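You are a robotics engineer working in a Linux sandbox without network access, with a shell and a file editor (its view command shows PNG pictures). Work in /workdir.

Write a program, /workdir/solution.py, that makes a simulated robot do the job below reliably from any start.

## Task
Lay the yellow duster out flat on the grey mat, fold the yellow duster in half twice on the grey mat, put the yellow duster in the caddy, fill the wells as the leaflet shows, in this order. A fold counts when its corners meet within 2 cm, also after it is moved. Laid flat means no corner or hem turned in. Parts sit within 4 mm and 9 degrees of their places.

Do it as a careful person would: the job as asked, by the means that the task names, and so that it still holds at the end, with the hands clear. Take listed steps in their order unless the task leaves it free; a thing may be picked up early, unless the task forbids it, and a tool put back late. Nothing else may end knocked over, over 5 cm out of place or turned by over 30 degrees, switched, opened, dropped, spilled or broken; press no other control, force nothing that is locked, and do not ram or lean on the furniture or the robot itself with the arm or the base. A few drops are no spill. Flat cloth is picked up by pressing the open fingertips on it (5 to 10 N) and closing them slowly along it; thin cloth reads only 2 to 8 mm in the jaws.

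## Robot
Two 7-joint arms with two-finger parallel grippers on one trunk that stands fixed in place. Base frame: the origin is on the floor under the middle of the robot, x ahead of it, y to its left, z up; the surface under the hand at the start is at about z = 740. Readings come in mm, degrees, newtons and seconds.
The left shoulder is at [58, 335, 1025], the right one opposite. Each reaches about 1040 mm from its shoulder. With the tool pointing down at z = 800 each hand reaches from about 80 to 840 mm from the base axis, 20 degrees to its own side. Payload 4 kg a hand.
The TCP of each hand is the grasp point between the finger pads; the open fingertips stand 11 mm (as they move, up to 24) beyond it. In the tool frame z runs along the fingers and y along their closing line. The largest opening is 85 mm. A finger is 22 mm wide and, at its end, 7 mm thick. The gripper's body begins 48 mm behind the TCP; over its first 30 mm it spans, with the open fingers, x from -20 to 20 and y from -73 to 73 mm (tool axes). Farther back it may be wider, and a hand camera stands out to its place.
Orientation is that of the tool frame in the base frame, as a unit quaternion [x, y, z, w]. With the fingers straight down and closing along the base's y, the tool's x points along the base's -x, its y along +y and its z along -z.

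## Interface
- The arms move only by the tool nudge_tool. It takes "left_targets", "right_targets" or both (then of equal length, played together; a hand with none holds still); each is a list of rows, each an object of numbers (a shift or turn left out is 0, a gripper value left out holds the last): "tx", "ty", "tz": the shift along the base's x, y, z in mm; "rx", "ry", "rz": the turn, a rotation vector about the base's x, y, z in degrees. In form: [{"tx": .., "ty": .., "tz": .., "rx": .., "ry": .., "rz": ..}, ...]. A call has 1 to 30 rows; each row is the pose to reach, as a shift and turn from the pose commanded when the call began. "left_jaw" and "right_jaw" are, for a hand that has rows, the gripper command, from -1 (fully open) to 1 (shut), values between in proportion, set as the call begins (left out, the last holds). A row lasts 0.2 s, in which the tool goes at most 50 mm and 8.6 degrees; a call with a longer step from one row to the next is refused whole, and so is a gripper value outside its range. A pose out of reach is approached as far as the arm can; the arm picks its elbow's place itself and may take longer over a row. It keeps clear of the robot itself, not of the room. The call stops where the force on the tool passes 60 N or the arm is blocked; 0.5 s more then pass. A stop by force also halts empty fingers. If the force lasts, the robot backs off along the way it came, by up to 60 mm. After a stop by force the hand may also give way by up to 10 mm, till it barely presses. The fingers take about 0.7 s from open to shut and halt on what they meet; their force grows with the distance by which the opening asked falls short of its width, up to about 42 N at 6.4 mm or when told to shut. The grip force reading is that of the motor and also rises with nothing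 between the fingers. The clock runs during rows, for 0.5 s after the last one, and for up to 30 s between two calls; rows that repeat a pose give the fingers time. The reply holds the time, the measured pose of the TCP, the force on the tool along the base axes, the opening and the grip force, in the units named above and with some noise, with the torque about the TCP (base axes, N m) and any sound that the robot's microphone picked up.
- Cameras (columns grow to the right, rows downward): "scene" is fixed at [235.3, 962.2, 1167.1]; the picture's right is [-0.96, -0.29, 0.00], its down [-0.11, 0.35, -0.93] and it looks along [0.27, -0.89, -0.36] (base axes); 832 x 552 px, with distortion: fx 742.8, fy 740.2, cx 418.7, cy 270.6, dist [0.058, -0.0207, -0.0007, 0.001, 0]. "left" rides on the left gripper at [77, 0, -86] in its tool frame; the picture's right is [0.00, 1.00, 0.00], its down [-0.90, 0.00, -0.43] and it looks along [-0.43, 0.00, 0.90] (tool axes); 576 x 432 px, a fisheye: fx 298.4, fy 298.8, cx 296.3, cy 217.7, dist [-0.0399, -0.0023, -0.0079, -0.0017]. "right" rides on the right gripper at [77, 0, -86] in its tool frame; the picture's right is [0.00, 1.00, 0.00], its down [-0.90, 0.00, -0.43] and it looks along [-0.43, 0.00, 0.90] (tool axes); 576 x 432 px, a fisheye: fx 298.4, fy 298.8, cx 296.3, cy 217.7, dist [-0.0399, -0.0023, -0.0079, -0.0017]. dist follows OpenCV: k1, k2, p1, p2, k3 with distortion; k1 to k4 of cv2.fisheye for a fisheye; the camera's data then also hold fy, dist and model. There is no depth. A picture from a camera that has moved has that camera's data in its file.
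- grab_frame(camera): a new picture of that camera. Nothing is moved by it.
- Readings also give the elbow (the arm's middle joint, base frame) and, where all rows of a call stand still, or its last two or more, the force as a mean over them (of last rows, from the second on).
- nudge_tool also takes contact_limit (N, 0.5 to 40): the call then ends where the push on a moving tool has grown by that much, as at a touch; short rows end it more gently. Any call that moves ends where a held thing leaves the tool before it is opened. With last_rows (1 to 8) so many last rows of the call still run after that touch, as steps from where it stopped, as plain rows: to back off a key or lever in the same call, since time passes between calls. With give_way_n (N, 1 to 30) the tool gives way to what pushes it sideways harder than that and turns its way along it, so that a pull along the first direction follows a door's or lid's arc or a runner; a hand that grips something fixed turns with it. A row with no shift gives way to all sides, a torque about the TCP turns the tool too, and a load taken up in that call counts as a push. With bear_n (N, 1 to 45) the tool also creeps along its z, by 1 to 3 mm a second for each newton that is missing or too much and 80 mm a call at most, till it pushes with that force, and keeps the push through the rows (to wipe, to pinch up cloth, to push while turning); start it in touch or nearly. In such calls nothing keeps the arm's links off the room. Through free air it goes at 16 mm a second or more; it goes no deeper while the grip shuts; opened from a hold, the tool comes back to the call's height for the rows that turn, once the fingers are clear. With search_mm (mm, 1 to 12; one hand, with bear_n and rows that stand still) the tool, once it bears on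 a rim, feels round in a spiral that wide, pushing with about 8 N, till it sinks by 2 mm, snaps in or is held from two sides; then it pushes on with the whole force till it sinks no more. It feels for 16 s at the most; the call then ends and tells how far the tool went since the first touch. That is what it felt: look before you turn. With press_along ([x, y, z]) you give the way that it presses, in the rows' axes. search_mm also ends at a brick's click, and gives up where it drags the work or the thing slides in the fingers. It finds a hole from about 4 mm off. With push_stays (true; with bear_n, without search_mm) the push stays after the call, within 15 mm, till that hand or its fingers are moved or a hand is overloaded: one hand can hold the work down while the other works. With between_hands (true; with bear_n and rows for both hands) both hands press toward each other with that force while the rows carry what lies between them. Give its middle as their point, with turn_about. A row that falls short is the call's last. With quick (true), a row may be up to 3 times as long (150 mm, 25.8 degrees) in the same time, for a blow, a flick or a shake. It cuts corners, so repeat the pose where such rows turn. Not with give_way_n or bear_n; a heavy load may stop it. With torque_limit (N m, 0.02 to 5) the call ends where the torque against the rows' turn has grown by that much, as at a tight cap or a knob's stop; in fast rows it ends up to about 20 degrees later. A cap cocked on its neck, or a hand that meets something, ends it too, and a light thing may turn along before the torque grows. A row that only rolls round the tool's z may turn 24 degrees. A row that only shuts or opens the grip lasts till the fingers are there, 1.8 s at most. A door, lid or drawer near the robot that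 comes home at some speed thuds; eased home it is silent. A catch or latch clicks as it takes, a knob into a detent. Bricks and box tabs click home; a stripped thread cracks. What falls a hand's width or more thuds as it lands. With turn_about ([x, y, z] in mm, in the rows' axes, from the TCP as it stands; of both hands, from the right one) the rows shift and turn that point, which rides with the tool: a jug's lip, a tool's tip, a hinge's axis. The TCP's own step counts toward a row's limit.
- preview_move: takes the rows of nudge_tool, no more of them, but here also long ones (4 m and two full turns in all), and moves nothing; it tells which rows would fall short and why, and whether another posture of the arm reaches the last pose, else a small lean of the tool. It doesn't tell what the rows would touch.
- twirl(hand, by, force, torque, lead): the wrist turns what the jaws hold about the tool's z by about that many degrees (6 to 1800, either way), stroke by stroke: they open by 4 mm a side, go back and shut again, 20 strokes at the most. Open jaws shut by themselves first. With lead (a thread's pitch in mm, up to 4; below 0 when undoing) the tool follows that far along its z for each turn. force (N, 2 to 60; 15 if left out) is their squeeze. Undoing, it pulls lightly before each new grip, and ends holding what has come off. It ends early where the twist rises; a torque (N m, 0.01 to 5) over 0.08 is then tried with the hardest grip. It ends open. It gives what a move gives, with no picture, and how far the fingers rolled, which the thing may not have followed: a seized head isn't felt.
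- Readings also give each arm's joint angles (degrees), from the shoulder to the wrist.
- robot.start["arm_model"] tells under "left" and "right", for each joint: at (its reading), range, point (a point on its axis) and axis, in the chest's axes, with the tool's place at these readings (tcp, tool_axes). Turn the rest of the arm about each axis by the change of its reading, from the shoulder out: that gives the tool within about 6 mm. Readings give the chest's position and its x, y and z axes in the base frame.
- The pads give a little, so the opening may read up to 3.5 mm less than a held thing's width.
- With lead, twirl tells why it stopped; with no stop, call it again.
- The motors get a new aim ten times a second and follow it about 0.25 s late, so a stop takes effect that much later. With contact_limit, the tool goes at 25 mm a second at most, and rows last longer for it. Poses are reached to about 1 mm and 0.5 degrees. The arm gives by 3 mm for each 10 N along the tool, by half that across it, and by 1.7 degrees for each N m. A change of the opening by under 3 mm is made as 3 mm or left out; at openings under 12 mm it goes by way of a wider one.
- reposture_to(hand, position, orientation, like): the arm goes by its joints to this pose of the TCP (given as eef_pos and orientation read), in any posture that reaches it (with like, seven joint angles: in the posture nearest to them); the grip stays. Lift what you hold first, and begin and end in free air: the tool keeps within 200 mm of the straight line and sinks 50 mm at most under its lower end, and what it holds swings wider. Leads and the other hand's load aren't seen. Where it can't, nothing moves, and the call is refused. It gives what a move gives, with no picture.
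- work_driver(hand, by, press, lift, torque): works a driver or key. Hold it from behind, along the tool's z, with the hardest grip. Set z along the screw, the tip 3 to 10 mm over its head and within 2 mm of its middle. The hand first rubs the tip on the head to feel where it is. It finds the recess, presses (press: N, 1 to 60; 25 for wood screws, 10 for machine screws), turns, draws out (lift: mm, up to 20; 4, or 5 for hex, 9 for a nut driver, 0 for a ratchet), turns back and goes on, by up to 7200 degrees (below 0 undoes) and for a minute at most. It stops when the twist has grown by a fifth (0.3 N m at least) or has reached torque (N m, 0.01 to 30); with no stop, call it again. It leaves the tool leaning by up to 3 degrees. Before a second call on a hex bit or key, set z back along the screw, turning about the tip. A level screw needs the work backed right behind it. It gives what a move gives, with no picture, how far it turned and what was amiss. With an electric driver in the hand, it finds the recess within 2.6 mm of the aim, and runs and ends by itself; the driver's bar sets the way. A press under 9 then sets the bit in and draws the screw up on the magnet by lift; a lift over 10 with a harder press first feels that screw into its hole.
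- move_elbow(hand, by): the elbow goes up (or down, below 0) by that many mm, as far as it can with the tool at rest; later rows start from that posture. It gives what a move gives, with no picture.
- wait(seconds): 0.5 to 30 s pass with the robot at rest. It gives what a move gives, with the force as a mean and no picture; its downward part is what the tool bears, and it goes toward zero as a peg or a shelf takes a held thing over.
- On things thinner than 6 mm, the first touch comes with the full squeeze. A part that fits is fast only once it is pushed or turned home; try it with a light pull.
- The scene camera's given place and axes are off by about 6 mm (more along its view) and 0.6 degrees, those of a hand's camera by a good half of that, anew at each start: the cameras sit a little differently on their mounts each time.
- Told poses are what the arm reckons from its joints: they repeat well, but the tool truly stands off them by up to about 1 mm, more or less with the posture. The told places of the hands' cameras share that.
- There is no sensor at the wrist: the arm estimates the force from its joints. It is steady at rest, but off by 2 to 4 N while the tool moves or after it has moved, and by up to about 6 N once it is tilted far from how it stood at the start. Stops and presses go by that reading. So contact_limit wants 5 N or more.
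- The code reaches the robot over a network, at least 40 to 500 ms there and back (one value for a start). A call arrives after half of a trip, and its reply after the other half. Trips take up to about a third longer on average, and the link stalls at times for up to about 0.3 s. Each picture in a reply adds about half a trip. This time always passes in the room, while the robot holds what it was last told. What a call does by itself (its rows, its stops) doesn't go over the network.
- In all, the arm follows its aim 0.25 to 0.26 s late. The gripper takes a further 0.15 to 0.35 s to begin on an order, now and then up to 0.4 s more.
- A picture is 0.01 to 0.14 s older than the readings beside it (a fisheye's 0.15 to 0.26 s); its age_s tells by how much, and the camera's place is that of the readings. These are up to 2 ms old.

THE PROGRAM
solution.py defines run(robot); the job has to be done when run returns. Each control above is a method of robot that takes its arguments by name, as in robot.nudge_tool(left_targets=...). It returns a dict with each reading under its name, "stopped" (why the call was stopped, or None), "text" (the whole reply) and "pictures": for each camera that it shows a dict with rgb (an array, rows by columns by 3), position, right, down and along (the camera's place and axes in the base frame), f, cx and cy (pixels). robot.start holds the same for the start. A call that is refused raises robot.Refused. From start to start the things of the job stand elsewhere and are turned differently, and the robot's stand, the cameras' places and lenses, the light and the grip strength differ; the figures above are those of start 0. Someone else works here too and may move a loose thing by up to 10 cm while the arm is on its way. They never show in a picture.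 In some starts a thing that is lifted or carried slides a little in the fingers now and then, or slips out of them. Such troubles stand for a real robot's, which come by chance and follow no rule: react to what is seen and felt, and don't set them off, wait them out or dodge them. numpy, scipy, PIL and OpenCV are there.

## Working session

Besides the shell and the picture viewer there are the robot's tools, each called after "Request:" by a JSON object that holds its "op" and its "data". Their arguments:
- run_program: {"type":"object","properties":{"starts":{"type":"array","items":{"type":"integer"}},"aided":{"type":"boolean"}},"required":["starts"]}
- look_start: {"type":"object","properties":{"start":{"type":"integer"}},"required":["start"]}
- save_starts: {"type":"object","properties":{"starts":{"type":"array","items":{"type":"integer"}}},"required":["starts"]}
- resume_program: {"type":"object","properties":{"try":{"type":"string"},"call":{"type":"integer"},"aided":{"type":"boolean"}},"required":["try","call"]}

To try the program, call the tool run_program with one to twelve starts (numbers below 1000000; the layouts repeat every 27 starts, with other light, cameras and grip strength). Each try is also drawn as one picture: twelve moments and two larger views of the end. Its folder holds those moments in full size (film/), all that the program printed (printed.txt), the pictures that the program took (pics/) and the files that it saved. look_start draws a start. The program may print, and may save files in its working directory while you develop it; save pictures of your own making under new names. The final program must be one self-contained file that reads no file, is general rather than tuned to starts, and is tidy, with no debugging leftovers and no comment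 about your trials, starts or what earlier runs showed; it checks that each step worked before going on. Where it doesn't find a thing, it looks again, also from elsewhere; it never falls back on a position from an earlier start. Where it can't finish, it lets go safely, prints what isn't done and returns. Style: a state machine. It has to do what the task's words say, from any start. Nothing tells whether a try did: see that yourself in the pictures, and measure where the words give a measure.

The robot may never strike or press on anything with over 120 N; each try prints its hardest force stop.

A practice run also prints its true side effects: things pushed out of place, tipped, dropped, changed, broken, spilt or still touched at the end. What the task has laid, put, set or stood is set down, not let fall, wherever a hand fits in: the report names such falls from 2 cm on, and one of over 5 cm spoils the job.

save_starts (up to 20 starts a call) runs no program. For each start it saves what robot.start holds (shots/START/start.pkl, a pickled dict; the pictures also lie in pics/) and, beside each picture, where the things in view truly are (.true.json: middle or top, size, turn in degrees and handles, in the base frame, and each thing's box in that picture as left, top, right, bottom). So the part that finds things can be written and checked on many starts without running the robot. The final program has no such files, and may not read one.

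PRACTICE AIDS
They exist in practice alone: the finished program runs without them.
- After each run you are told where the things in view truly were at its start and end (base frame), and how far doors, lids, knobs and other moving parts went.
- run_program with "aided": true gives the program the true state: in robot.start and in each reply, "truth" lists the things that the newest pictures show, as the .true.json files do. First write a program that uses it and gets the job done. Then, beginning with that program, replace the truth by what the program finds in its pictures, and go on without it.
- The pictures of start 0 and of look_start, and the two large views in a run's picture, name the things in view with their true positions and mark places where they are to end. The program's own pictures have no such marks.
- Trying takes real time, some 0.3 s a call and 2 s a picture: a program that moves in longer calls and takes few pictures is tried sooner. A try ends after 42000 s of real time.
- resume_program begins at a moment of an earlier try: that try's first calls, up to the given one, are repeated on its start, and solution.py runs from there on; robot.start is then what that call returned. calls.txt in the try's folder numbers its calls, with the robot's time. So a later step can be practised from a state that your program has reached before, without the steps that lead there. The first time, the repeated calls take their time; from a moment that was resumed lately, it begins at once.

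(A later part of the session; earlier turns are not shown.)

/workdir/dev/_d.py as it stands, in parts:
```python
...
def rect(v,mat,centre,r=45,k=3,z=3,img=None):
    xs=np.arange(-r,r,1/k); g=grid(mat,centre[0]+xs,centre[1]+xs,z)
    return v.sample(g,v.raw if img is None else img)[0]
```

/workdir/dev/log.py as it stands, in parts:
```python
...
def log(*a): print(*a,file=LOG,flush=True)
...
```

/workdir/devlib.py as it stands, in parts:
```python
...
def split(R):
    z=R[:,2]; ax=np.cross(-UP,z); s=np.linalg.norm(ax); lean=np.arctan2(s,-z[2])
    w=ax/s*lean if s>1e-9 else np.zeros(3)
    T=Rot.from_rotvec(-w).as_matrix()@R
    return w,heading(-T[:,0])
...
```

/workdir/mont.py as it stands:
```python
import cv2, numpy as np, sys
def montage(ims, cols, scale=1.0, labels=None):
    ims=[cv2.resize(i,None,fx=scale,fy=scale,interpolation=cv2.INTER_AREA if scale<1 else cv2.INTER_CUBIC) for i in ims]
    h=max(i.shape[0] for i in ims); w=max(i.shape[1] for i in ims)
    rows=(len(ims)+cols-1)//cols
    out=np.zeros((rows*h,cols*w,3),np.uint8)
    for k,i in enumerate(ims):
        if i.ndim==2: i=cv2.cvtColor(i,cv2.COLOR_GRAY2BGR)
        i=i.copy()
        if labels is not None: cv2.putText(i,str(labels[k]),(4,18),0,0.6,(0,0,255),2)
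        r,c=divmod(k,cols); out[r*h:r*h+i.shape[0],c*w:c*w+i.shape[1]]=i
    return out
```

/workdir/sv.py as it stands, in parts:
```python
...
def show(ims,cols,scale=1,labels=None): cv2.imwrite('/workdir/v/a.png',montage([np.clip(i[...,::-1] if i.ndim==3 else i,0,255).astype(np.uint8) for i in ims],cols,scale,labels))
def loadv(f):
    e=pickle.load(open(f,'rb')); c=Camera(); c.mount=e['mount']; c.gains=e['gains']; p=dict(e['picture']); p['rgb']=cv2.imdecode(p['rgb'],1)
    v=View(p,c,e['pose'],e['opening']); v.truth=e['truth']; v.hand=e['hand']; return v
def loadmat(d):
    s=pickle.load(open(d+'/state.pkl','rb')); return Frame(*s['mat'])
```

```bash
cd /workdir && cat src/b_robot.py; cat dev/log.py
```

```text
# ---------------------------------------------------------------- gripper and cameras

CAMERA_AT = np.array([77.0, 0.0, -86.0])
CAMERA_AXES = turn([0, -25.5, 0]) @ turn([0, 0, 90])
CLEAR_SIGHT = np.array([-0.26, 0.0, 0.966])
TABLE_TINT = np.array([-0.41, -0.05])


def tip_length(opening):
    """How far the fingertips stand beyond the TCP."""
    return np.interp(opening, [0, 25, 35, 45, 60, 85], [24.2, 24, 23.1, 22, 18.8, 11])


def tips_on(point, tool, opening):
    """The pose that has the fingertips' lowest edge at the point."""
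    return point - tool[:, 2] * tip_length(opening) + tool[:, 0] * np.clip(8 * tool[2, 0], -1, 1) * 11, tool


def tips_at(point, tool, opening=0.0):
    """The pose that has the middle between the fingertips at the point."""
    return point - tool[:, 2] * tip_length(opening), tool


def finger_boxes(opening):
    """The fingers, their links and the palm as boxes in the tool frame: lowest and highest corner."""
    pad, tip = opening / 2, tip_length(opening)
    side = np.array([[[-11, pad, tip - 9], [11, pad + 7, tip]],
                     [[-11, pad, tip - 37], [11, pad + 14, tip - 9]],
                     [[-20, min(pad, 22), -48], [20, pad + 13, tip - 36]],
                     [[-14, pad, -48], [14, min(pad + 36, 73), tip - 36]],
                     [[-14, pad, -48], [14, min(pad + 54, 73), tip - 54]]])
    return np.concatenate([side, side * [1, -1, 1], [[[-20, -73, -92], [20, 73, -48]]]])


class Camera:
    """What has been learnt about a hand's camera: its mount error and its colour cast."""

    def __init__(self):
        self.mount, self.gains = np.zeros(6), np.ones(3, np.float32)

    def balance(self, views):
        """Set the gains so that the table, the greenest wide thing in view, gets its proper tint."""
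        tints = np.concatenate([view.tint[view.clear & (view.rgb[..., 1] > 60)][::7] for view in views])
        green = np.array([np.percentile(tints[:, 0], 6), TABLE_TINT[1]])
        for radius in (0.2, 0.12, 0.08, 0.08):
            green = np.median(tints[norm(tints - green) < radius], axis=0)
        self.gains[::2] *= np.exp(TABLE_TINT - green)
        for view in views:
            view.develop()


class View:
    """A picture of a hand's camera, with the pose and the opening of that hand."""

    def __init__(self, picture, camera, pose, opening):
        self.raw, self.camera, self.opening = picture["rgb"], camera, opening
        self.focal = np.array([picture["f"], picture["fy"]])
        self.centre = np.array([picture["cx"], picture["cy"]])
        self.dist = np.array(picture["dist"], float)
        u, _, vt = np.linalg.svd(np.array([picture[k] for k in ("right", "down", "along")]).T + pose[1] @ CAMERA_AXES / 2)
        self.told_place, self.told_axes = (picture["position"] + pose[0] + pose[1] @ CAMERA_AT) / 2, u @ vt
        tool = self.told_axes @ CAMERA_AXES.T
        self.pose = self.told_place - tool @ CAMERA_AT, tool
        self.develop()

    def develop(self):
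        """Balanced colours, their tint (logs of red and blue over green) and the pixels clear of the hand."""
        self.rgb = (np.float32(self.raw) + 8) * self.camera.gains - 8
        logs = np.log(cv2.GaussianBlur(self.rgb, (0, 0), 0.8) + 8)
        self.tint = logs[..., ::2] - logs[..., 1:2]
        hidden = np.full(self.rgb.shape[:2], 1, np.uint8)
        cv2.circle(hidden, tuple(int(v) for v in self.centre), int(self.focal[0] * 0.97), 0, -1)
        for box in finger_boxes(self.opening):
            corners = self.pose[0] + np.array(list(itertools.product(*box.T))) @ self.pose[1].T
            cv2.fillConvexPoly(hidden, cv2.convexHull(np.int32(self.project(corners))), 1)
        hidden[:2] = hidden[-2:] = 1
        self.clear = cv2.dilate(hidden, np.ones((7, 7), np.uint8)) == 0

    def placed(self, mount=None):
        mount = self.camera.mount if mount is None else mount
        return self.told_place + self.told_axes @ mount[:3], self.told_axes @ turn(mount[3:])

    def bent(self, angle):
        k, a2 = self.dist, angle * angle
        return angle * (1 + a2 * (k[0] + a2 * (k[1] + a2 * (k[2] + a2 * k[3]))))

    def project(self, points):
        place, axes = self.placed()
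        q = (np.asarray(points, float) - place) @ axes
        radius = np.hypot(q[..., 0], q[..., 1]) + 1e-9
        angle = np.arctan2(radius, q[..., 2])
        spread = np.where(angle < 1.25, self.bent(angle), angle) / radius
        return q[..., :2] * spread[..., None] * self.focal + self.centre

    def rays(self, pixels, mount=None):
        q = (np.asarray(pixels, float) - self.centre) / self.focal
        radius = norm(q) + 1e-9
        angle = radius.copy()
        for _ in range(6):
            angle += radius - self.bent(angle)
        place, axes = self.placed(mount)
        rays = np.concatenate([q * (np.sin(angle) / radius)[..., None], np.cos(angle)[..., None]], -1)
        return place, rays @ axes.T

    def ground(self, pixels, z, mount=None):
        """Where the pixels' rays meet the level z."""
        place, rays = self.rays(pixels, mount)
        return place + rays * ((z - place[2]) / np.minimum(rays[..., 2], -1e-3))[..., None]

    def sample(self, points, *images):
        """For each image its values at the pixels of the points; zero outside the picture."""
        pixels = np.float32(self.project(points))
        grid = pixels.reshape(len(pixels), -1, 2)
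        return [cv2.remap(np.float32(image), grid, None, cv2.INTER_LINEAR).reshape(pixels.shape[:-1] + image.shape[2:])
                for image in images]


# ---------------------------------------------------------------- arms

TRAVEL_Z, VAULT_Z = TABLE_Z + 140, TABLE_Z + 230


class Arm:
    """Closed-form joint angles of an arm, to judge reach and to choose a posture."""

    def __init__(self, start, hand):
        model = start["arm_model"][hand]
        points, axes = np.array(model["point"], float), unit(model["axis"])
        tcp, self.tool = np.array(model["tcp"], float), np.array(model["tool_axes"], float).T
        for i in range(6, -1, -1):
            back = turn(-axes[i] * model["at"][i])
            points[i:], tcp = (points[i:] - points[i]) @ back.T + points[i], back @ (tcp - points[i]) + points[i]
            axes[i:], self.tool = axes[i:] @ back.T, back @ self.tool
        self.signs, self.ranges = np.sign(axes.sum(1)), np.array(model["range"], float)
        self.shoulder = points[1] + start["chest position"]
        self.upper, self.fore, self.hand = np.diff([*points[1::2, 2], tcp[2]])

    def reach(self, pose):
        """From the shoulder to the wrist."""
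        return pose[0] - self.hand * pose[1][:, 2] - self.shoulder

    def limbs(self, pose):
        """The upper arm, the forearm and the hand as vectors, with the elbow up."""
        reach = self.reach(pose)
        way, span = unit(reach), np.clip(norm(reach), 150, self.upper + self.fore - 0.1)
        along = (self.upper ** 2 + span ** 2 - self.fore ** 2) / (2 * span)
        upper = way * along + unit(UP - way * way[2]) * np.sqrt(self.upper ** 2 - along ** 2)
        return np.array([upper, way * span - upper, pose[1][:, 2] * self.hand])

    def spine(self, pose):
        """Points along the arm's middle, down to the gripper."""
        return self.shoulder + np.cumsum(np.repeat(self.limbs(pose) / 12, 12, axis=0), axis=0)[:-6]

    def joints(self, pose):
        angles, frame = [], np.eye(3)
        for limb in self.limbs(pose):
            x, y, z = frame.T @ unit(limb)
            swing, bend = np.degrees([np.arctan2(y, x), np.arccos(np.clip(z, -1, 1))])
            if len(angles) == 4 and abs(swing) > 90:
                swing, bend = wrap(swing + 180), -bend
            frame = frame @ turn(UP * swing) @ turn([0, bend, 0])
            angles += [swing, bend]
        return np.array(angles + [heading((frame.T @ pose[1] @ self.tool.T)[:, 0])]) * self.signs

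    def slack(self, pose):
        """Degrees left to the nearest limit; a stretched arm counts as one."""
        joints = self.joints(pose)
        return min(np.min(joints - self.ranges[:, 0]), np.min(self.ranges[:, 1] - joints), joints[3] - 20)

    def round_shoulder(self, path):
        """The path, bent outward where the wrist would come too near to the shoulder."""
        reaches = level([self.reach(pose) for pose in path])
        outward = np.maximum(min(*norm(reaches[[0, -1]]), 300) - norm(reaches), 0)
        return [(place + by, tool) for (place, tool), by in zip(path, unit(reaches) * outward[:, None])]

    def wound_yaw(self, pose, joints=None):
        """The pose's yaw, counted on through whole turns as the wrist has to make them."""
        cut = heading(self.reach(pose))
        if joints is not None:
            angles = np.array(joints) * self.signs
            cut -= angles[6] + angles[4] * np.cos(np.radians(angles[5]))
        return wrap(yaw_and_lean(pose[1])[0], cut)


class Rig:
    """The robot, with its latest readings and moves given as poses."""

    def __init__(self, robot):
        self.robot, self.reading = robot, robot.start
        self.arms = {hand: Arm(robot.start, hand) for hand in HANDS}
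        self.cameras = {hand: Camera() for hand in HANDS}

    def call(self, control, **arguments):
        try:
            self.reading = getattr(self.robot, control)(**arguments)
        except self.robot.Refused as refusal:
            raise Setback(f"{control} was refused: {refusal}") from None
        return self.reading["stopped"]

    def pose(self, hand):
        return (np.array(self.reading[hand + "_eef_pos"], float),
                Rotation.from_quat(self.reading[hand + "_orientation"]).as_matrix())

    def opening(self, hand):
        return self.reading[hand + "_width"]

    def squeeze(self, hand):
        return self.reading[hand + "_grip_force"]

    def force(self, hand):
        return np.array(self.reading[hand + "_wrist_force"], float)

    def view(self, hand, picture):
        return View(picture, self.cameras[hand], self.pose(hand), self.opening(hand))

    def look(self, hand):
        time.sleep(0.4)
        return self.view(hand, self.robot.grab_frame(camera=hand)["pictures"][hand])

    def rows(self, hand, path):
        place, tool = self.pose(hand)
        rows, last = [], np.zeros(3)
        for point, rotation in path:
            spin = rotvec(rotation @ tool.T)
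            last = spin - 360 * unit(spin) if norm(spin) > 90 and spin @ last < 0 else spin
            rows.append(dict(zip(("tx", "ty", "tz", "rx", "ry", "rz"), map(float, [*(point - place), *last]))))
        return rows

    def nudge(self, rows, jaws=None, **options):
        options.update({hand + "_targets": rows[hand] for hand in rows})
        options.update({hand + "_jaw": float(np.clip(1 - opening / 42.5, -1, 1)) for hand, opening in (jaws or {}).items()})
        return self.call("nudge_tool", **options)

    def hold(self, hands, jaws=None, rows=1, **options):
        return self.nudge({hand: [{"tz": 0.0}] * rows for hand in hands}, jaws, **options)

    def paths(self, goals, step, swing, unwind):
        """Poses in small steps through each hand's goals, all hands reaching theirs together."""
        def state(hand, pose, last_yaw):
            yaw, lean = yaw_and_lean(pose[1])
            return np.r_[pose[0], lean, self.arms[hand].wound_yaw(pose) if unwind else wrap(yaw, last_yaw - 180)]

        def poses(hand, way, count):
            straight = [(s[:3], attitude(s[6], s[3:6])) for s in now[hand] + np.outer(np.arange(count + 1) / count, way)]
            return self.arms[hand].round_shoulder(straight) if unwind else straight

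        def rows_needed(hand, way):
            path = poses(hand, way, 8)
            return 8 * max(max(norm(b[0] - a[0]) / step, norm(rotvec(b[1] @ a[1].T)) / swing) for a, b in zip(path, path[1:]))

        goals = {hand: goal if isinstance(goal, list) else [goal] for hand, goal in goals.items()}
        now, paths = {}, {hand: [] for hand in goals}
        for hand in goals:
            now[hand] = state(hand, self.pose(hand), 0)
            now[hand][6] = self.arms[hand].wound_yaw(self.pose(hand), self.reading[hand + "_joint angles"])
        for leg in zip(*goals.values()):
            ways = {hand: state(hand, pose, now[hand][6]) - now[hand] for hand, pose in zip(goals, leg)}
            count = int(max(rows_needed(hand, way) for hand, way in ways.items())) + 1
            for hand, way in ways.items():
                paths[hand] += poses(hand, way, count)[1:]
                now[hand] = now[hand] + way
        return paths

    def miss(self, hand, pose):
        place, tool = self.pose(hand)
        return max(norm(place - pose[0]), 2 * norm(rotvec(tool @ pose[1].T)))

    def move(self, goals, jaws=None, step=40.0, swing=7.5, unwind=False, **options):
        """Move through the goals. Returns why the robot stopped, if it did."""
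        paths = self.paths(goals, step, swing, unwind)
        for first in range(0, len(next(iter(paths.values()))), 30):
            parts = {hand: path[first:first + 30] for hand, path in paths.items()}
            stopped = self.nudge({hand: self.rows(hand, part) for hand, part in parts.items()}, jaws, **options)
            if stopped:
                return stopped
            jaws = None
            if "bear_n" not in options and any(self.miss(hand, part[-1]) > 4 for hand, part in parts.items()):
                rest = self.paths({hand: part[-1] for hand, part in parts.items()}, step, swing, False)
                stopped = self.nudge({hand: self.rows(hand, path[:30]) for hand, path in rest.items()}, **options)
                if stopped or any(self.miss(hand, part[-1]) > 8 for hand, part in parts.items()):
                    return stopped or "out of reach"
        return None

    def shift(self, shifts, **options):
        return self.move({hand: (self.pose(hand)[0] + by, self.pose(hand)[1]) for hand, by in shifts.items()}, **options)

    def repose(self, hand, pose):
        """Go to the pose by the joints, into the posture with the elbow up."""
        return self.call("reposture_to", hand=hand, position=pose[0].tolist(), like=self.arms[hand].joints(pose).tolist(),
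                         orientation=Rotation.from_matrix(pose[1]).as_quat().tolist())

    def go(self, goals, **options):
        stopped = self.move(goals, **options)
        if stopped:
            raise Setback(f"a move was stopped: {stopped}")

    def fly(self, goals, jaws=None, height=TRAVEL_Z, near=8):
        """Go through free air, up, across and down, until the hands are that near to the goals."""
        legs = {hand: [at_least(self.pose(hand), height), at_least(goal, height), goal] for hand, goal in goals.items()}
        stopped = self.move(legs, jaws, step=45, swing=8, unwind=True)
        astray = [hand for hand, goal in goals.items() if self.miss(hand, goal) > near]
        if stopped and astray and "left the tool" not in stopped:
            for hand in astray:
                self.vault(hand, goals[hand])
            stopped = self.move(goals, jaws)
        if stopped and any(self.miss(hand, goal) > near for hand, goal in goals.items()):
            raise Setback(f"a move was stopped: {stopped}")

    def vault(self, hand, goal):
        """Go over the goal by the joints, high above everything."""
        self.move({hand: at_least(self.pose(hand), VAULT_Z)})
        self.repose(hand, self.roomy(hand, [at_least(goal, VAULT_Z - less) for less in (0, 30, 60)], lambda pose: [pose]))

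    def room(self, hand, pose, other=None):
        """The arm's slack at the pose. Nearness to the other arm, if its pose is given, counts as a limit."""
        slack = self.arms[hand].slack(pose)
        if other is None:
            return slack
        gap = norm(self.arms[hand].spine(pose)[:, None] - self.arms[OTHER[hand]].spine(other)).min()
        return min(slack, (gap - 100) / 3)

    def roomy(self, hand, choices, poses_of, slack=4.0, other=None):
        """The first choice whose poses leave the arm that much room, else the one that leaves most."""
        def least(choice):
            return min(self.room(hand, pose, other) for pose in poses_of(choice))

        for choice in choices:
            if least(choice) >= slack:
                return choice
        return max(choices, key=least)

    def viewpoint(self, hand, target, yaw, distance, lean=(0.0, 0.0, 0.0)):
        """A pose in easy reach from which the camera has the target clear of the fingers."""
        outward = unit(level(target - self.arms[hand].shoulder))
        tools = [attitude(yaw + twist, lean + extra * outward) for extra, twist in
                 sorted(itertools.product(range(-20, 50, 5), range(-45, 46, 15)), key=lambda o: 3 * abs(o[0]) + abs(o[1]))]
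        poses = [(target - tool @ (distance * CLEAR_SIGHT + CAMERA_AT), tool) for tool in tools]
        return self.roomy(hand, poses, lambda pose: [pose], 15)

    def look_at(self, hand, target, yaw, distance, lean=(0.0, 0.0, 0.0)):
        self.fly({hand: self.viewpoint(hand, target, yaw, distance, lean)}, near=40)
        return self.look(hand)
# dev logging
import pickle, functools, os
LOG=open('log.txt','w'); TRUTH={}; VIEWS=[]
def log(*a): print(*a,file=LOG,flush=True)
def note(r):
    for t in r.get('truth') or []: TRUTH[t['name']+('_top' if 'top' in t else '')]=t
class Spy:
    def __init__(s,robot): s.r=robot; s.start=robot.start; s.Refused=robot.Refused; s.n=0; note(robot.start)
    def __getattr__(s,name):
        def f(**k):
            r=getattr(s.r,name)(**k); s.n+=1; note(r)
            if name=='grab_frame': log(s.n,'look',k['camera'],rel())
            elif name!='preview_move':
                hs=[h for h in HANDS if h+'_targets' in k or k.get('hand')==h]
                log(s.n,name[:5],'t%.0f'%r['time'],*['%s p%s F%s w%.1f g%.0f q%s'%(h[0],np.round(r[h+'_eef_pos']).astype(int).tolist(),np.round(r[h+'_wrist_force']).astype(int).tolist(),r[h+'_width'],r[h+'_grip_force'],np.round(r[h+'_joint angles']).astype(int).tolist()) for h in hs],r['stopped'] or '',r.get('sound') or '')
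            return r
        return f
BOT={}
def rel():
    if JOB and JOB.caddy:
        out=[]
        for k,t in TRUTH.items():
            if ('paint' in k or 'glue' in k or k=='caddy') and 'shirt' not in k:
                now=[*t['centre'],t['tilt'],t['yaw'] if k=='caddy' else 0]
                if k not in BOT or np.abs(np.subtract(now,BOT[k])).max()>1: BOT[k]=now; out.append('%s%s'%(k[:3],[int(x) for x in now]))
        if JOB.bottles or JOB.filled: return ' '.join(out)
    if 'yellow duster' not in TRUTH or 'grey mat' not in TRUTH: return ''
    t=TRUTH['grey mat']; m=JOB.mat if JOB and JOB.mat else Frame([*t['centre'][:2],744],wrap(t['yaw']+90)); d=TRUTH['yellow duster']
    return '%s top %d open %.2f'%(np.round(m.local(d['own_corners'])).astype(int).tolist(),d['top_z']-744,d['lies_open'])
JOB=None
log(os.getcwd()); np.set_printoptions(suppress=True,linewidth=200)
Job.note=lambda self,*a: log('#>',*a)
Job.patted=lambda self: (self.rig.look(RIGHT), log('## patted',rel()))
def peek_held(self):
    self.rig.look(LEFT); b=self.in_hand(); log('#> inhand',self.rig.robot.n,b.kind.name,b.guess.round(4).tolist())
Job.peek_held=peek_held
def traced(f):
    @functools.wraps(f)
    def g(self,*a,**k):
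        log('##',f.__name__,self.rig.robot.n,rel())
        pickle.dump(dict(state=f.__name__,cameras={h:(c.mount,c.gains) for h,c in self.rig.cameras.items()},mat=self.mat and (self.mat.origin,self.mat.yaw)),open('state.pkl','wb'))
        try: return f(self,*a,**k)
        except Setback as e: log('!!',f.__name__,e); raise
    return g
for name in 'survey find_duster clear_corners lay_flat check_flat stretch fold_once check_strip fold_twice untuck smooth_packet recover_duster look_around stow check_stowed find_bottles fetch set_aside insert check_wells finish recover_bottle'.split():
    if hasattr(Job,name): setattr(Job,name,traced(getattr(Job,name)))
_view=Rig.view
def view(self,hand,picture):
    p=dict(picture); p['rgb']=cv2.imencode('.png',p['rgb'])[1]
    pickle.dump(dict(hand=hand,picture=p,pose=self.pose(hand),opening=self.opening(hand),truth=dict(TRUTH),mount=self.cameras[hand].mount,gains=self.cameras[hand].gains),open('view%03d%s.pkl'%(self.robot.n,hand[0]),'wb'))
    return _view(self,hand,picture)
Rig.view=view
def run(robot):
    global JOB
    JOB=Job(Spy(robot)); JOB.run(); log('## end',JOB.rig.robot.n,rel())
```

```bash
cd /workdir && for s in 107_start412 107_start413 107_start428 107_start435 107_start418 107_start423; do echo == $s; awk '/## fold_twice/{f=1} f{print; n++} n>15{exit}' runs/$s/log.txt | cut -c1-130; done
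```

```text
== 107_start412
## fold_twice 125 [[-1, -166, 1], [6, 135, 2], [2, 144, 1], [2, -149, 1]] top 14 open 0.53
126 nudge t238 l p[435, 381, 1004] F[0, 0, -1] w0.0 g25 q[-6, 12, 3, 101, -1, 67, 60]  
127 nudge t241 r p[405, 83, 807] F[-1, 0, 0] w38.0 g0 q[61, 47, 18, 84, -15, 53, -41]  
128 nudge t242 r p[405, 83, 769] F[-1, 0, 2] w38.0 g0 q[60, 50, 17, 84, -16, 49, -40]  
129 nudge t243 r p[405, 84, 767] F[0, 1, 6] w38.0 g1 q[60, 51, 17, 85, -16, 49, -40]  
130 nudge t244 r p[405, 83, 768] F[0, 3, 6] w32.3 g0 q[60, 50, 17, 85, -16, 48, -40]  
131 nudge t246 r p[405, 80, 768] F[-2, 4, 8] w25.7 g1 q[60, 50, 17, 86, -16, 48, -40]  
132 nudge t248 r p[405, 77, 769] F[-1, 1, 4] w21.1 g0 q[60, 50, 17, 86, -16, 48, -40]  
133 nudge t249 r p[406, 73, 769] F[-1, 2, 8] w12.5 g1 q[60, 49, 17, 87, -16, 47, -39]  
134 nudge t255 r p[405, 69, 769] F[0, 3, 8] w2.3 g13 q[59, 49, 17, 88, -16, 46, -38]  
135 nudge t256 r p[404, 67, 770] F[1, 3, 3] w2.3 g13 q[59, 49, 17, 88, -16, 47, -39]  
136 nudge t257 r p[404, 65, 772] F[-1, 1, 1] w2.3 g12 q[59, 49, 17, 88, -16, 47, -39]  
#> grip 2.3
137 nudge t264 r p[400, -153, 820] F[0, 0, 3] w2.3 g12 q[28, 28, 9, 120, -23, 31, -2]  
138 nudge t265 r p[398, -172, 798] F[0, 2, 2] w2.3 g13 q[19, 31, 3, 124, -28, 25, 6]  
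139 nudge t267 r p[400, -175, 798] F[-1, 1, 0] w43.9 g0 q[19, 31, 3, 123, -27, 25, 7]  
== 107_start413
## fold_twice 118 [[-29, -166, 1], [-19, 135, 1], [-20, 143, 1], [-22, -147, 1]] top 13 open 0.53
119 nudge t255 l p[578, 425, 1004] F[0, 2, -1] w0.0 g20 q[-13, 32, -4, 71, 2, 77, 60]  
120 nudge t258 r p[527, 127, 808] F[0, -1, 2] w38.1 g0 q[49, 61, 11, 50, -8, 71, -41]  
121 nudge t259 r p[528, 127, 768] F[0, 0, 0] w38.1 g0 q[49, 64, 10, 51, -9, 67, -41]  
122 nudge t260 r p[528, 128, 767] F[-3, -2, 7] w38.3 g2 q[49, 64, 10, 51, -9, 67, -41]  
123 nudge t262 r p[528, 127, 768] F[0, 1, 5] w32.1 g0 q[49, 64, 10, 52, -9, 66, -41]  
124 nudge t264 r p[529, 124, 769] F[-1, 2, 7] w24.3 g0 q[48, 63, 10, 53, -9, 66, -41]  
125 nudge t265 r p[529, 121, 769] F[-1, 3, 6] w18.9 g1 q[48, 63, 10, 54, -9, 65, -41]  
126 nudge t268 r p[530, 115, 769] F[-1, -4, 7] w17.6 g0 q[48, 62, 10, 55, -9, 64, -40]  
127 nudge t274 r p[529, 113, 770] F[0, 3, 6] w4.3 g2 q[48, 62, 10, 56, -9, 64, -40]  
128 nudge t275 r p[529, 112, 770] F[-1, 2, 2] w4.3 g2 q[48, 62, 10, 56, -9, 64, -40]  
129 nudge t276 r p[528, 110, 770] F[0, 0, 1] w2.7 g24 q[48, 62, 10, 56, -8, 64, -40]  
130 nudge t277 r p[527, 110, 773] F[1, 0, -1] w2.7 g24 q[48, 61, 10, 56, -8, 64, -40]  
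#> grip 2.7
131 nudge t284 r p[526, -107, 819] F[0, 0, 0] w2.7 g25 q[22, 40, 3, 94, -14, 44, -12]  
132 nudge t286 r p[526, -127, 798] F[0, 1, 0] w2.7 g25 q[18, 42, 0, 97, -16, 39, -7]  
== 107_start428
## fold_twice 314 [[-14, -167, 1], [1, 134, 3], [0, 143, 1], [-8, -149, 2]] top 18 open 0.53
315 nudge t512 l p[377, 430, 1004] F[-1, 1, 0] w0.0 g30 q[-18, 6, 0, 108, 0, 66, 67]  
316 nudge t515 r p[356, 132, 807] F[1, 2, 1] w38.0 g0 q[63, 47, 9, 81, -7, 54, -52]  
317 nudge t516 r p[356, 132, 770] F[-1, 0, 1] w38.0 g0 q[62, 51, 8, 82, -8, 50, -51]  
318 nudge t517 r p[356, 132, 768] F[-2, -1, 6] w38.0 g1 q[62, 51, 8, 82, -8, 49, -51]  
319 nudge t518 r p[356, 131, 768] F[-2, 2, 8] w29.6 g1 q[62, 51, 8, 82, -7, 49, -51]  
320 nudge t520 r p[356, 129, 769] F[-2, 4, 7] w24.7 g2 q[62, 50, 8, 83, -7, 48, -51]  
321 nudge t522 r p[356, 126, 770] F[0, 5, 6] w17.9 g1 q[62, 50, 8, 84, -8, 48, -50]  
322 nudge t523 r p[356, 123, 770] F[-2, 6, 7] w10.6 g4 q[62, 50, 8, 84, -8, 48, -50]  
323 nudge t525 r p[357, 120, 774] F[0, 5, 10] w4.2 g19 q[61, 49, 8, 85, -8, 48, -50]  
324 nudge t526 r p[358, 116, 774] F[2, 2, 7] w1.5 g35 q[61, 49, 8, 85, -7, 48, -50]  
325 nudge t527 r p[357, 116, 775] F[0, 2, 4] w1.5 g36 q[61, 49, 8, 85, -7, 48, -50]  
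#> grip 1.5
326 nudge t534 r p[354, -110, 816] F[-1, 1, 1] w1.5 g36 q[30, 27, -1, 124, -15, 26, -16]  
327 nudge t534 r p[356, -107, 820] F[0, 0, -2] w1.5 g35 q[31, 27, 0, 124, -15, 26, -17]  
328 nudge t536 r p[355, -127, 798] F[-1, 1, 0] w1.5 g36 q[22, 30, -6, 127, -18, 20, -9]  
== 107_start435
## fold_twice 128 [[-12, -154, 3], [-25, 145, 4], [-21, 154, 1], [-9, -148, 3]] top 26 open 0.51
129 nudge t278 l p[443, 379, 1005] F[1, -1, -1] w0.0 g28 q[-10, 13, -3, 99, 0, 68, 59]  
130 nudge t281 r p[388, 89, 807] F[0, 0, 2] w38.0 g0 q[66, 47, 24, 85, -20, 54, -39]  
131 nudge t282 r p[388, 88, 769] F[0, -1, 1] w38.0 g0 q[65, 50, 22, 86, -21, 49, -38]  
132 nudge t283 r p[388, 88, 767] F[0, -2, 6] w38.0 g1 q[65, 50, 22, 87, -21, 48, -38]  
133 nudge t285 r p[388, 87, 768] F[0, 0, 7] w32.3 g1 q[65, 50, 22, 87, -21, 48, -38]  
134 nudge t286 r p[388, 84, 769] F[-1, 1, 8] w25.6 g0 q[65, 50, 22, 88, -21, 48, -38]  
135 nudge t288 r p[388, 81, 769] F[0, 0, 7] w18.1 g1 q[65, 50, 22, 88, -21, 48, -37]  
136 nudge t289 r p[388, 78, 770] F[0, 2, 6] w12.4 g1 q[64, 49, 22, 89, -21, 47, -37]  
137 nudge t291 r p[388, 73, 770] F[0, 1, 7] w1.7 g34 q[64, 49, 22, 90, -21, 47, -37]  
138 nudge t292 r p[387, 70, 770] F[0, 0, 3] w1.7 g34 q[64, 49, 22, 90, -21, 47, -37]  
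139 nudge t293 r p[387, 70, 770] F[0, -1, 2] w1.7 g34 q[64, 49, 22, 90, -20, 47, -37]  
140 nudge t294 r p[387, 70, 775] F[0, -2, 1] w1.7 g33 q[64, 48, 22, 90, -20, 48, -37]  
#> grip 1.7
141 nudge t300 r p[391, -146, 820] F[-1, -1, 1] w1.7 g35 q[34, 28, 15, 122, -30, 31, 3]  
142 nudge t302 r p[393, -163, 798] F[1, -2, 0] w1.7 g34 q[26, 31, 10, 124, -34, 26, 11]  
== 107_start418
## fold_twice 106 [[-6, -159, 1], [-3, 142, 4], [-8, 144, 1], [-9, -148, 1]] top 14 open 0.53
107 nudge t230 l p[561, 427, 1005] F[-1, 0, 1] w0.0 g20 q[-9, 29, 4, 75, -2, 76, 66]  
108 nudge t233 r p[510, 133, 808] F[-2, 1, -2] w38.0 g0 q[51, 60, 11, 53, -9, 69, -45]  
109 nudge t234 r p[509, 133, 769] F[-2, 0, -1] w38.0 g0 q[51, 62, 11, 55, -9, 65, -46]  
110 nudge t235 r p[510, 134, 768] F[-4, -2, 7] w38.8 g1 q[51, 62, 11, 55, -9, 65, -46]  
111 nudge t237 r p[510, 133, 769] F[-2, 2, 6] w32.0 g1 q[51, 62, 11, 56, -9, 64, -45]  
112 nudge t239 r p[510, 129, 770] F[-2, 2, 6] w22.0 g0 q[50, 62, 11, 56, -9, 65, -45]  
113 nudge t240 r p[510, 126, 770] F[-1, 2, 7] w18.4 g0 q[50, 61, 11, 57, -9, 64, -45]  
114 nudge t242 r p[510, 123, 770] F[-2, 2, 7] w10.8 g0 q[50, 61, 11, 57, -9, 64, -45]  
115 nudge t244 r p[509, 118, 770] F[0, 5, 6] w3.6 g24 q[50, 60, 11, 59, -9, 62, -44]  
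116 nudge t245 r p[509, 117, 770] F[0, 4, 2] w3.6 g25 q[50, 60, 11, 59, -9, 62, -44]  
117 nudge t246 r p[508, 115, 771] F[-1, 2, -1] w3.6 g25 q[50, 60, 11, 60, -9, 62, -44]  
118 nudge t247 r p[508, 115, 774] F[-1, 1, -2] w3.6 g25 q[50, 60, 11, 59, -9, 63, -44]  
#> grip 3.6
119 nudge t254 r p[492, -99, 820] F[0, 2, 0] w3.6 g25 q[25, 38, 3, 100, -14, 40, -16]  
120 nudge t255 r p[492, -118, 798] F[0, 2, -2] w3.6 g25 q[20, 39, 0, 103, -16, 35, -11]  
== 107_start423
## fold_twice 119 [[-4, -156, 2], [0, 144, 5], [-1, 153, 1], [1, -144, 1]] top 14 open 0.53
120 nudge t222 l p[474, 329, 1004] F[1, 0, 0] w0.0 g26 q[3, 17, 5, 95, -2, 69, 52]  
121 nudge t225 r p[448, 38, 808] F[0, -2, 1] w38.1 g0 q[48, 46, 7, 84, -4, 52, -41]  
122 nudge t226 r p[447, 37, 768] F[1, -1, 1] w38.1 g0 q[48, 49, 6, 86, -5, 46, -41]  
123 nudge t227 r p[448, 38, 767] F[-2, -3, 7] w38.4 g1 q[48, 49, 6, 86, -5, 46, -40]  
124 nudge t228 r p[448, 36, 768] F[0, 1, 6] w32.8 g1 q[48, 49, 6, 86, -5, 46, -40]  
125 nudge t230 r p[448, 32, 769] F[0, 0, 7] w22.4 g0 q[47, 49, 6, 87, -4, 46, -40]  
126 nudge t231 r p[448, 30, 769] F[0, -1, 6] w17.7 g0 q[47, 49, 6, 87, -4, 46, -40]  
127 nudge t232 r p[448, 26, 769] F[0, 0, 6] w11.6 g0 q[47, 48, 6, 88, -4, 45, -40]  
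128 nudge t234 r p[448, 22, 769] F[2, 1, 4] w3.6 g32 q[47, 48, 6, 89, -4, 44, -39]  
129 nudge t235 r p[448, 20, 769] F[2, 0, 3] w3.6 g32 q[47, 48, 6, 89, -4, 45, -39]  
130 nudge t236 r p[447, 18, 771] F[2, -3, 1] w3.6 g32 q[47, 48, 6, 89, -4, 45, -39]  
#> grip 3.6
131 nudge t242 r p[451, -197, 820] F[0, -2, 1] w3.6 g32 q[10, 32, -2, 114, -13, 34, -2]  
132 nudge t244 r p[449, -216, 797] F[0, -2, 0] w3.6 g32 q[5, 34, -5, 116, -14, 30, 3]  
133 nudge t245 r p[450, -221, 798] F[1, -2, 0] w43.5 g0 q[4, 34, -5, 116, -14, 30, 4]  
```

```bash
cd /workdir && cat sv.py && cat dev/_d.py && cat dev/resume.py dev/t2.py dev/starts.py dev/x8.py && for s in 412 413 414 417 428 433 435; do grep -m1 -A6 "## smooth_packet" runs/107_start$s/log.txt | grep -m1 look | cut -c1-130; done
```

```text
import glob,pickle,cv2,numpy as np
from lib import *
from mont import montage
np.set_printoptions(precision=2,suppress=True,linewidth=170)
def surveys(): return sorted(glob.glob('/workdir/runs/*/survey.pkl'),key=lambda f:int(f.split('start')[1].split('/')[0])%27)
def load(f):
    d=pickle.load(open(f,'rb')); mounts={h:Camera() for h in HANDS}; views=[]
    for e in d['log']:
        p=dict(e['picture']); p['rgb']=cv2.imdecode(p['rgb'],1)
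        v=View(p,mounts[e['hand']],e['pose'],e['opening']); v.tag=e['tag']; v.hand=e['hand']; views.append(v)
    for h in HANDS: mounts[h].balance([v for v in views if v.hand==h])
    return int(f.split('start')[1].split('/')[0]),views,d['truth'],mounts
def tframe(T,name='grey mat',z=744):
    t=T[name]; return Frame([*t['centre'][:2],z],wrap(t['yaw']+90))
def show(ims,cols,scale=1,labels=None): cv2.imwrite('/workdir/v/a.png',montage([np.clip(i[...,::-1] if i.ndim==3 else i,0,255).astype(np.uint8) for i in ims],cols,scale,labels))
def loadv(f):
    e=pickle.load(open(f,'rb')); c=Camera(); c.mount=e['mount']; c.gains=e['gains']; p=dict(e['picture']); p['rgb']=cv2.imdecode(p['rgb'],1)
    v=View(p,c,e['pose'],e['opening']); v.truth=e['truth']; v.hand=e['hand']; return v
def loadmat(d):
    s=pickle.load(open(d+'/state.pkl','rb')); return Frame(*s['mat'])
exec(open('dev/_cv.py').read())
def ridge(v):
    g=cv2.GaussianBlur(np.float32(v.raw[...,:2]).mean(-1),(0,0),0.6)
    return 1-(g+8)/(cv2.morphologyEx(g,cv2.MORPH_CLOSE,np.ones((5,5),np.uint8))+8)
def strip_views():
    out=[]
    for d in sorted(glob.glob('runs/097_*')+glob.glob('runs/102_*')):
        vs=seg_views(d,'check_strip')
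        vs=[v for v in vs if v.pose[1][2,2]>-0.9]
        if vs: mat=loadmat(d)
        out+=[(d[5:8]+d[-4:],mat,v) for v in vs]
    return out
def rect(v,mat,centre,r=45,k=3,z=3,img=None):
    xs=np.arange(-r,r,1/k); g=grid(mat,centre[0]+xs,centre[1]+xs,z)
    return v.sample(g,v.raw if img is None else img)[0]
# resume harness: FROM = run number; then(job) gives the first state
def run(robot):
    global JOB
    n=int(os.getcwd().split('start')[-1]); s=pickle.load(open(f'/workdir/runs/{FROM}_start{n}/state.pkl','rb'))
    spy=Spy(robot); first=pickle.load(open('/workdir/shots/0/start.pkl','rb'))
    spy.start={'arm_model':first['arm_model'],'chest position':first['chest position'],**robot.start,'pictures':first['pictures']}
    JOB=job=Job(spy); job.mat=Frame(*s['mat'])
    for h,(mount,gains) in s['cameras'].items(): job.rig.cameras[h].mount,job.rig.cameras[h].gains=mount,gains
    if 'left_eef_pos' not in robot.start: job.rig.call('wait',seconds=0.5)
    job.survey=lambda: then(job)
    job.run(); log('## end',job.rig.robot.n,rel())
FROM='103'
MOST_SETBACKS=0
LEAN=2
_pe=ClothHands.pinch_edge
def pinch_edge(self,hand,edge,tool,outward,opening):
    if hand==RIGHT:
        tool=JOB.mat.tool(180,0,-LEAN)
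        self.fly({LEFT:self.viewpoint(LEFT,JOB.mat.at(-60,110),270,400,-35*JOB.mat.ey)},{LEFT:0},near=40)
    _pe(self,hand,edge,tool,outward,opening)
    if hand==RIGHT: self.look(LEFT)
ClothHands.pinch_edge=pinch_edge
def carry(self,paths,**o):
    if JOB.folds==1:
        for part in (paths[RIGHT][:2],paths[RIGHT][2:4],paths[RIGHT][4:6],paths[RIGHT][6:]):
            _carry(self,{RIGHT:part},**o); self.look(LEFT)
    else: _carry(self,paths,**o); self.look(LEFT)
ClothHands.carry=carry
def then(job):
    job.flat=True; job.folds=1
    job.duster=job.see_mat_top(-75,0)
    job.find_bottles=lambda: None
    Job.scoop=bad_scoop
    return job.fold_twice
STARTS=list(range(399,411))
START=int(os.getcwd().split('start')[-1]) if 'start' in os.getcwd() else 0
K={s:k for k,s in enumerate(STARTS)}.get(START,0)
_carry=ClothHands.carry
def carry(self,paths,**o):
    _carry(self,paths,**o)
    if JOB.folds==2: self.look(LEFT)
ClothHands.carry=carry
144 look left [[9, -153, 2], [-75, -94, 16], [-88, -32, 21], [2, -150, 1]] top 37 open 0.25
138 look left [[-20, -158, 1], [-74, -106, 16], [-73, -50, 14], [-22, -147, 1]] top 38 open 0.25
134 look left [[1, -152, 2], [-56, -71, 4], [4, -46, 1], [-7, -151, 1]] top 37 open 0.28
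452 look left [[13, -147, 5], [-43, -165, 1], [-11, -149, 22], [4, -142, 2]] top 35 open 0.25
334 look left [[5, -150, 1], [-23, -134, 32], [-2, -3, 2], [-7, -149, 1]] top 36 open 0.30
134 look left [[3, -152, 1], [-26, -65, 3], [3, -116, 24], [3, -142, 1]] top 46 open 0.27
148 look left [[3, -141, 3], [-36, -158, 4], [-21, 19, 5], [-9, -147, 3]] top 39 open 0.30
```

```bash
cd /workdir && cat src/d_duster.py
```

```text
# ---------------------------------------------------------------- seeing the duster

DUSTER = 302.0


class Patch:
    """The largest yellow patch on a level of a frame, seen from above. Its points are in that frame."""

    def __init__(self, views, frame, xs, ys, z=1.0):
        xs, ys = np.arange(*xs, 1.0), np.arange(*ys, 1.0)
        cells = grid(frame, xs, ys, z)
        yellow, known = np.zeros((2, len(xs), len(ys)), bool)
        for view in views:
            tint, raw, clear = view.sample(cells, view.tint, view.raw, view.clear)
            glaring = (raw[..., :2].min(-1) > 245) & (raw[..., 2] < 225)
            yellow |= (is_yellow(tint) | glaring) & (clear > 0.99) & ~known
            known |= clear > 0.99
        known[[0, -1]] = known[:, [0, -1]] = False
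        solid = cv2.morphologyEx(np.uint8(yellow), cv2.MORPH_OPEN, np.ones((3, 3), np.uint8))
        contours = cv2.findContours(solid, cv2.RETR_EXTERNAL, cv2.CHAIN_APPROX_NONE)[0]
        contour = max(contours, key=cv2.contourArea, default=None)
        if contour is None or cv2.contourArea(contour) < 1500:
            raise Setback("the duster is not in view")
        j, i = contour[:, 0].T
        self.frame, self.area = frame, cv2.contourArea(contour)
        self.outline = np.c_[xs[i], ys[j], np.full(len(i), z)]
        self.is_edge = cv2.erode(np.uint8(known), np.ones((5, 5), np.uint8))[i, j] > 0
        self.edge = self.outline[self.is_edge]
        centre, size, angle = cv2.minAreaRect(np.float32(self.outline[:, :2]))
        self.centre, self.yaw = np.array([*centre, z]), wrap(2 * 2 * angle) / 4
        self.size = np.ptp(self.outline @ toward(self.yaw)), np.ptp(self.outline @ toward(self.yaw + 90))

    def corner(self, angle):
        """The corner that points toward the angle, or None where it is hidden."""
        way = toward(angle)
        tip = (self.outline @ way).argmax()
        if not self.is_edge[norm(self.outline - self.outline[tip]) < 6].all():
            return None
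        return self.outline[tip] + 1.5 * way

    def corners(self, yaw=None):
        """Far right, far left, near left and near right."""
        yaw = self.yaw if yaw is None else yaw
        return [self.corner(yaw + angle) for angle in (-45, 45, 135, 225)]

    def extent(self, angle, low, high):
        """How far the edge lies toward the angle, in the band from low to high across it."""
        along, across = self.outline @ toward(angle), self.outline @ np.abs(toward(angle + 90))
        ends = []
        for middle in np.arange(low, high + 1, 2.0):
            band = np.flatnonzero(np.abs(across - middle) < 1)
            if len(band) and self.is_edge[band[along[band].argmax()]]:
                ends.append(along[band].max() + 0.5)
        if len(ends) < 3:
            raise Setback("an edge of the duster is hidden")
        return float(np.median(ends))

    def span(self, angle, low, high):
        return self.extent(angle, low, high) + self.extent(angle + 180, low, high)

    def hollows(self, corners):
        """For the side after each corner, how far the outline falls back behind the line to the next corner."""
        depths = []
        for first, second in zip(corners, np.roll(corners, -1, 0)):
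            x, y, _ = Frame(first, heading(second - first)).local(self.edge).T
            beside = (x > 20) & (x < norm(second - first) - 20) & (y < np.minimum(x, norm(second - first) - x))
            depths.append(np.percentile(y[beside], 95) if beside.any() else 0.0)
        return np.array(depths)


def is_quarter(patch):
    return np.abs(np.subtract(patch.size, DUSTER / 2)).max() < 35


def layer_offset(view, mat, corner, out, along):
    """How far the upper layer's corner lies beyond the lower one's, outward and along one edge.

    Seen aslant, that edge is a thin dark line on the lower layer. Also returns how clear the line is.
    """
    light = cv2.GaussianBlur(np.float32(view.raw), (0, 0), 0.6) + 8
    lines = 1 - light / cv2.morphologyEx(light, cv2.MORPH_CLOSE, np.ones((5, 5), np.uint8))
    u, v = np.meshgrid(np.arange(-50, 30, 0.5), np.arange(-85, 35, 0.5), indexing="ij")
    tint, raw, dark = view.sample(mat.world(corner + u[..., None] * out + v[..., None] * along), view.tint, view.raw, lines)
    glaring = (raw[..., :2].min(-1) > 250) & (raw[..., 0] >= raw[..., 2])
    dark = np.minimum(np.where(glaring, dark[..., 2], dark.mean(-1)), 0.07)
    cloth = cv2.morphologyEx(np.uint8((tint[..., 1] < -0.2) & (tint[..., 0] > -0.1) | glaring), cv2.MORPH_OPEN, np.ones((5, 5), np.uint8))

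    def farthest(reach, part=True):
        return np.argmax(np.where((cloth > 0) & part, reach, -np.inf))

    end = v.flat[farthest(u + v)]
    near = (cv2.erode(cloth, np.ones((7, 7), np.uint8)) > 0) & (v > end - 50) & (v < end - 3)
    best = 0, 0, 0
    for slope in np.linspace(-0.3, 0.3, 25):
        bins = np.int32(2 * (u + 100 - slope * (v - end)))[near]
        strength = np.bincount(bins, dark[near], 400) / (np.bincount(bins, None, 400) + 40)
        best = max(best, (strength.max(), strength.argmax() / 2 - 99.75, slope))
    strength, place, slope = best
    beyond = u - place - slope * (v - end)
    lower, upper = farthest(u + v, beyond > 1), farthest(v, np.abs(beyond + 3.25) < 1.75)
    return place + slope * (v.flat[upper] - end) - u.flat[lower], v.flat[upper] - v.flat[lower], strength
```

```bash
cd /workdir && cat dev/_cv.py | head -30; python - <<'E'
from sv import *
exec(open('dev/_d.py').read())
ims=[];lab=[]
for s in (412,413,414,417,428,433,435,418):
    d=f'runs/107_start{s}'; L=open(d+'/log.txt').read().split('\n')
    i=next(k for k,l in enumerate(L) if l.startswith('## smooth_packet')); n=int(next(l for l in L[i:] if ' look ' in l).split()[0])
    f=sorted(glob.glob(d+'/view*l.pkl'),key=lambda f:abs(int(f.split('view')[1][:3])-n))[0]
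    v=loadv(f); mat=loadmat(d)
    ims.append(rect(v,mat,(-75,-50),130,1.5,8)); lab.append(str(s))
show(ims,4,1,lab)
E
```

```text
from sv import *
import re
def seg_views(d,state,which=0):
    L=open(d+'/log.txt').read(); segs=[s for s in L.split('\n## ') if s.startswith(state)]
    if len(segs)<=which: return []
    return [loadv(f'{d}/view{int(n):03d}{h}.pkl') for n,h in re.findall(r'(\d+) look ([lr])',segs[which])]
def crop(v,ids=(0,1,2,3),r=60,k=3,mark=True):
    c=np.array(v.truth['yellow duster']['own_corners'],float); px=v.project(c); m=px[list(ids)].mean(0)
    im=cv2.warpAffine(v.raw,np.array([[k,0,k*(r-m[0])],[0,k,k*(r-m[1])]]),(2*r*k,2*r*k),flags=cv2.INTER_CUBIC)
    for i in ids if mark else ():
        p=tuple(int(x) for x in (px[i]-m+r)*k); cv2.circle(im,p,2,[(255,0,0),(0,160,0),(0,0,255),(255,0,255)][i],-1)
    return im
```

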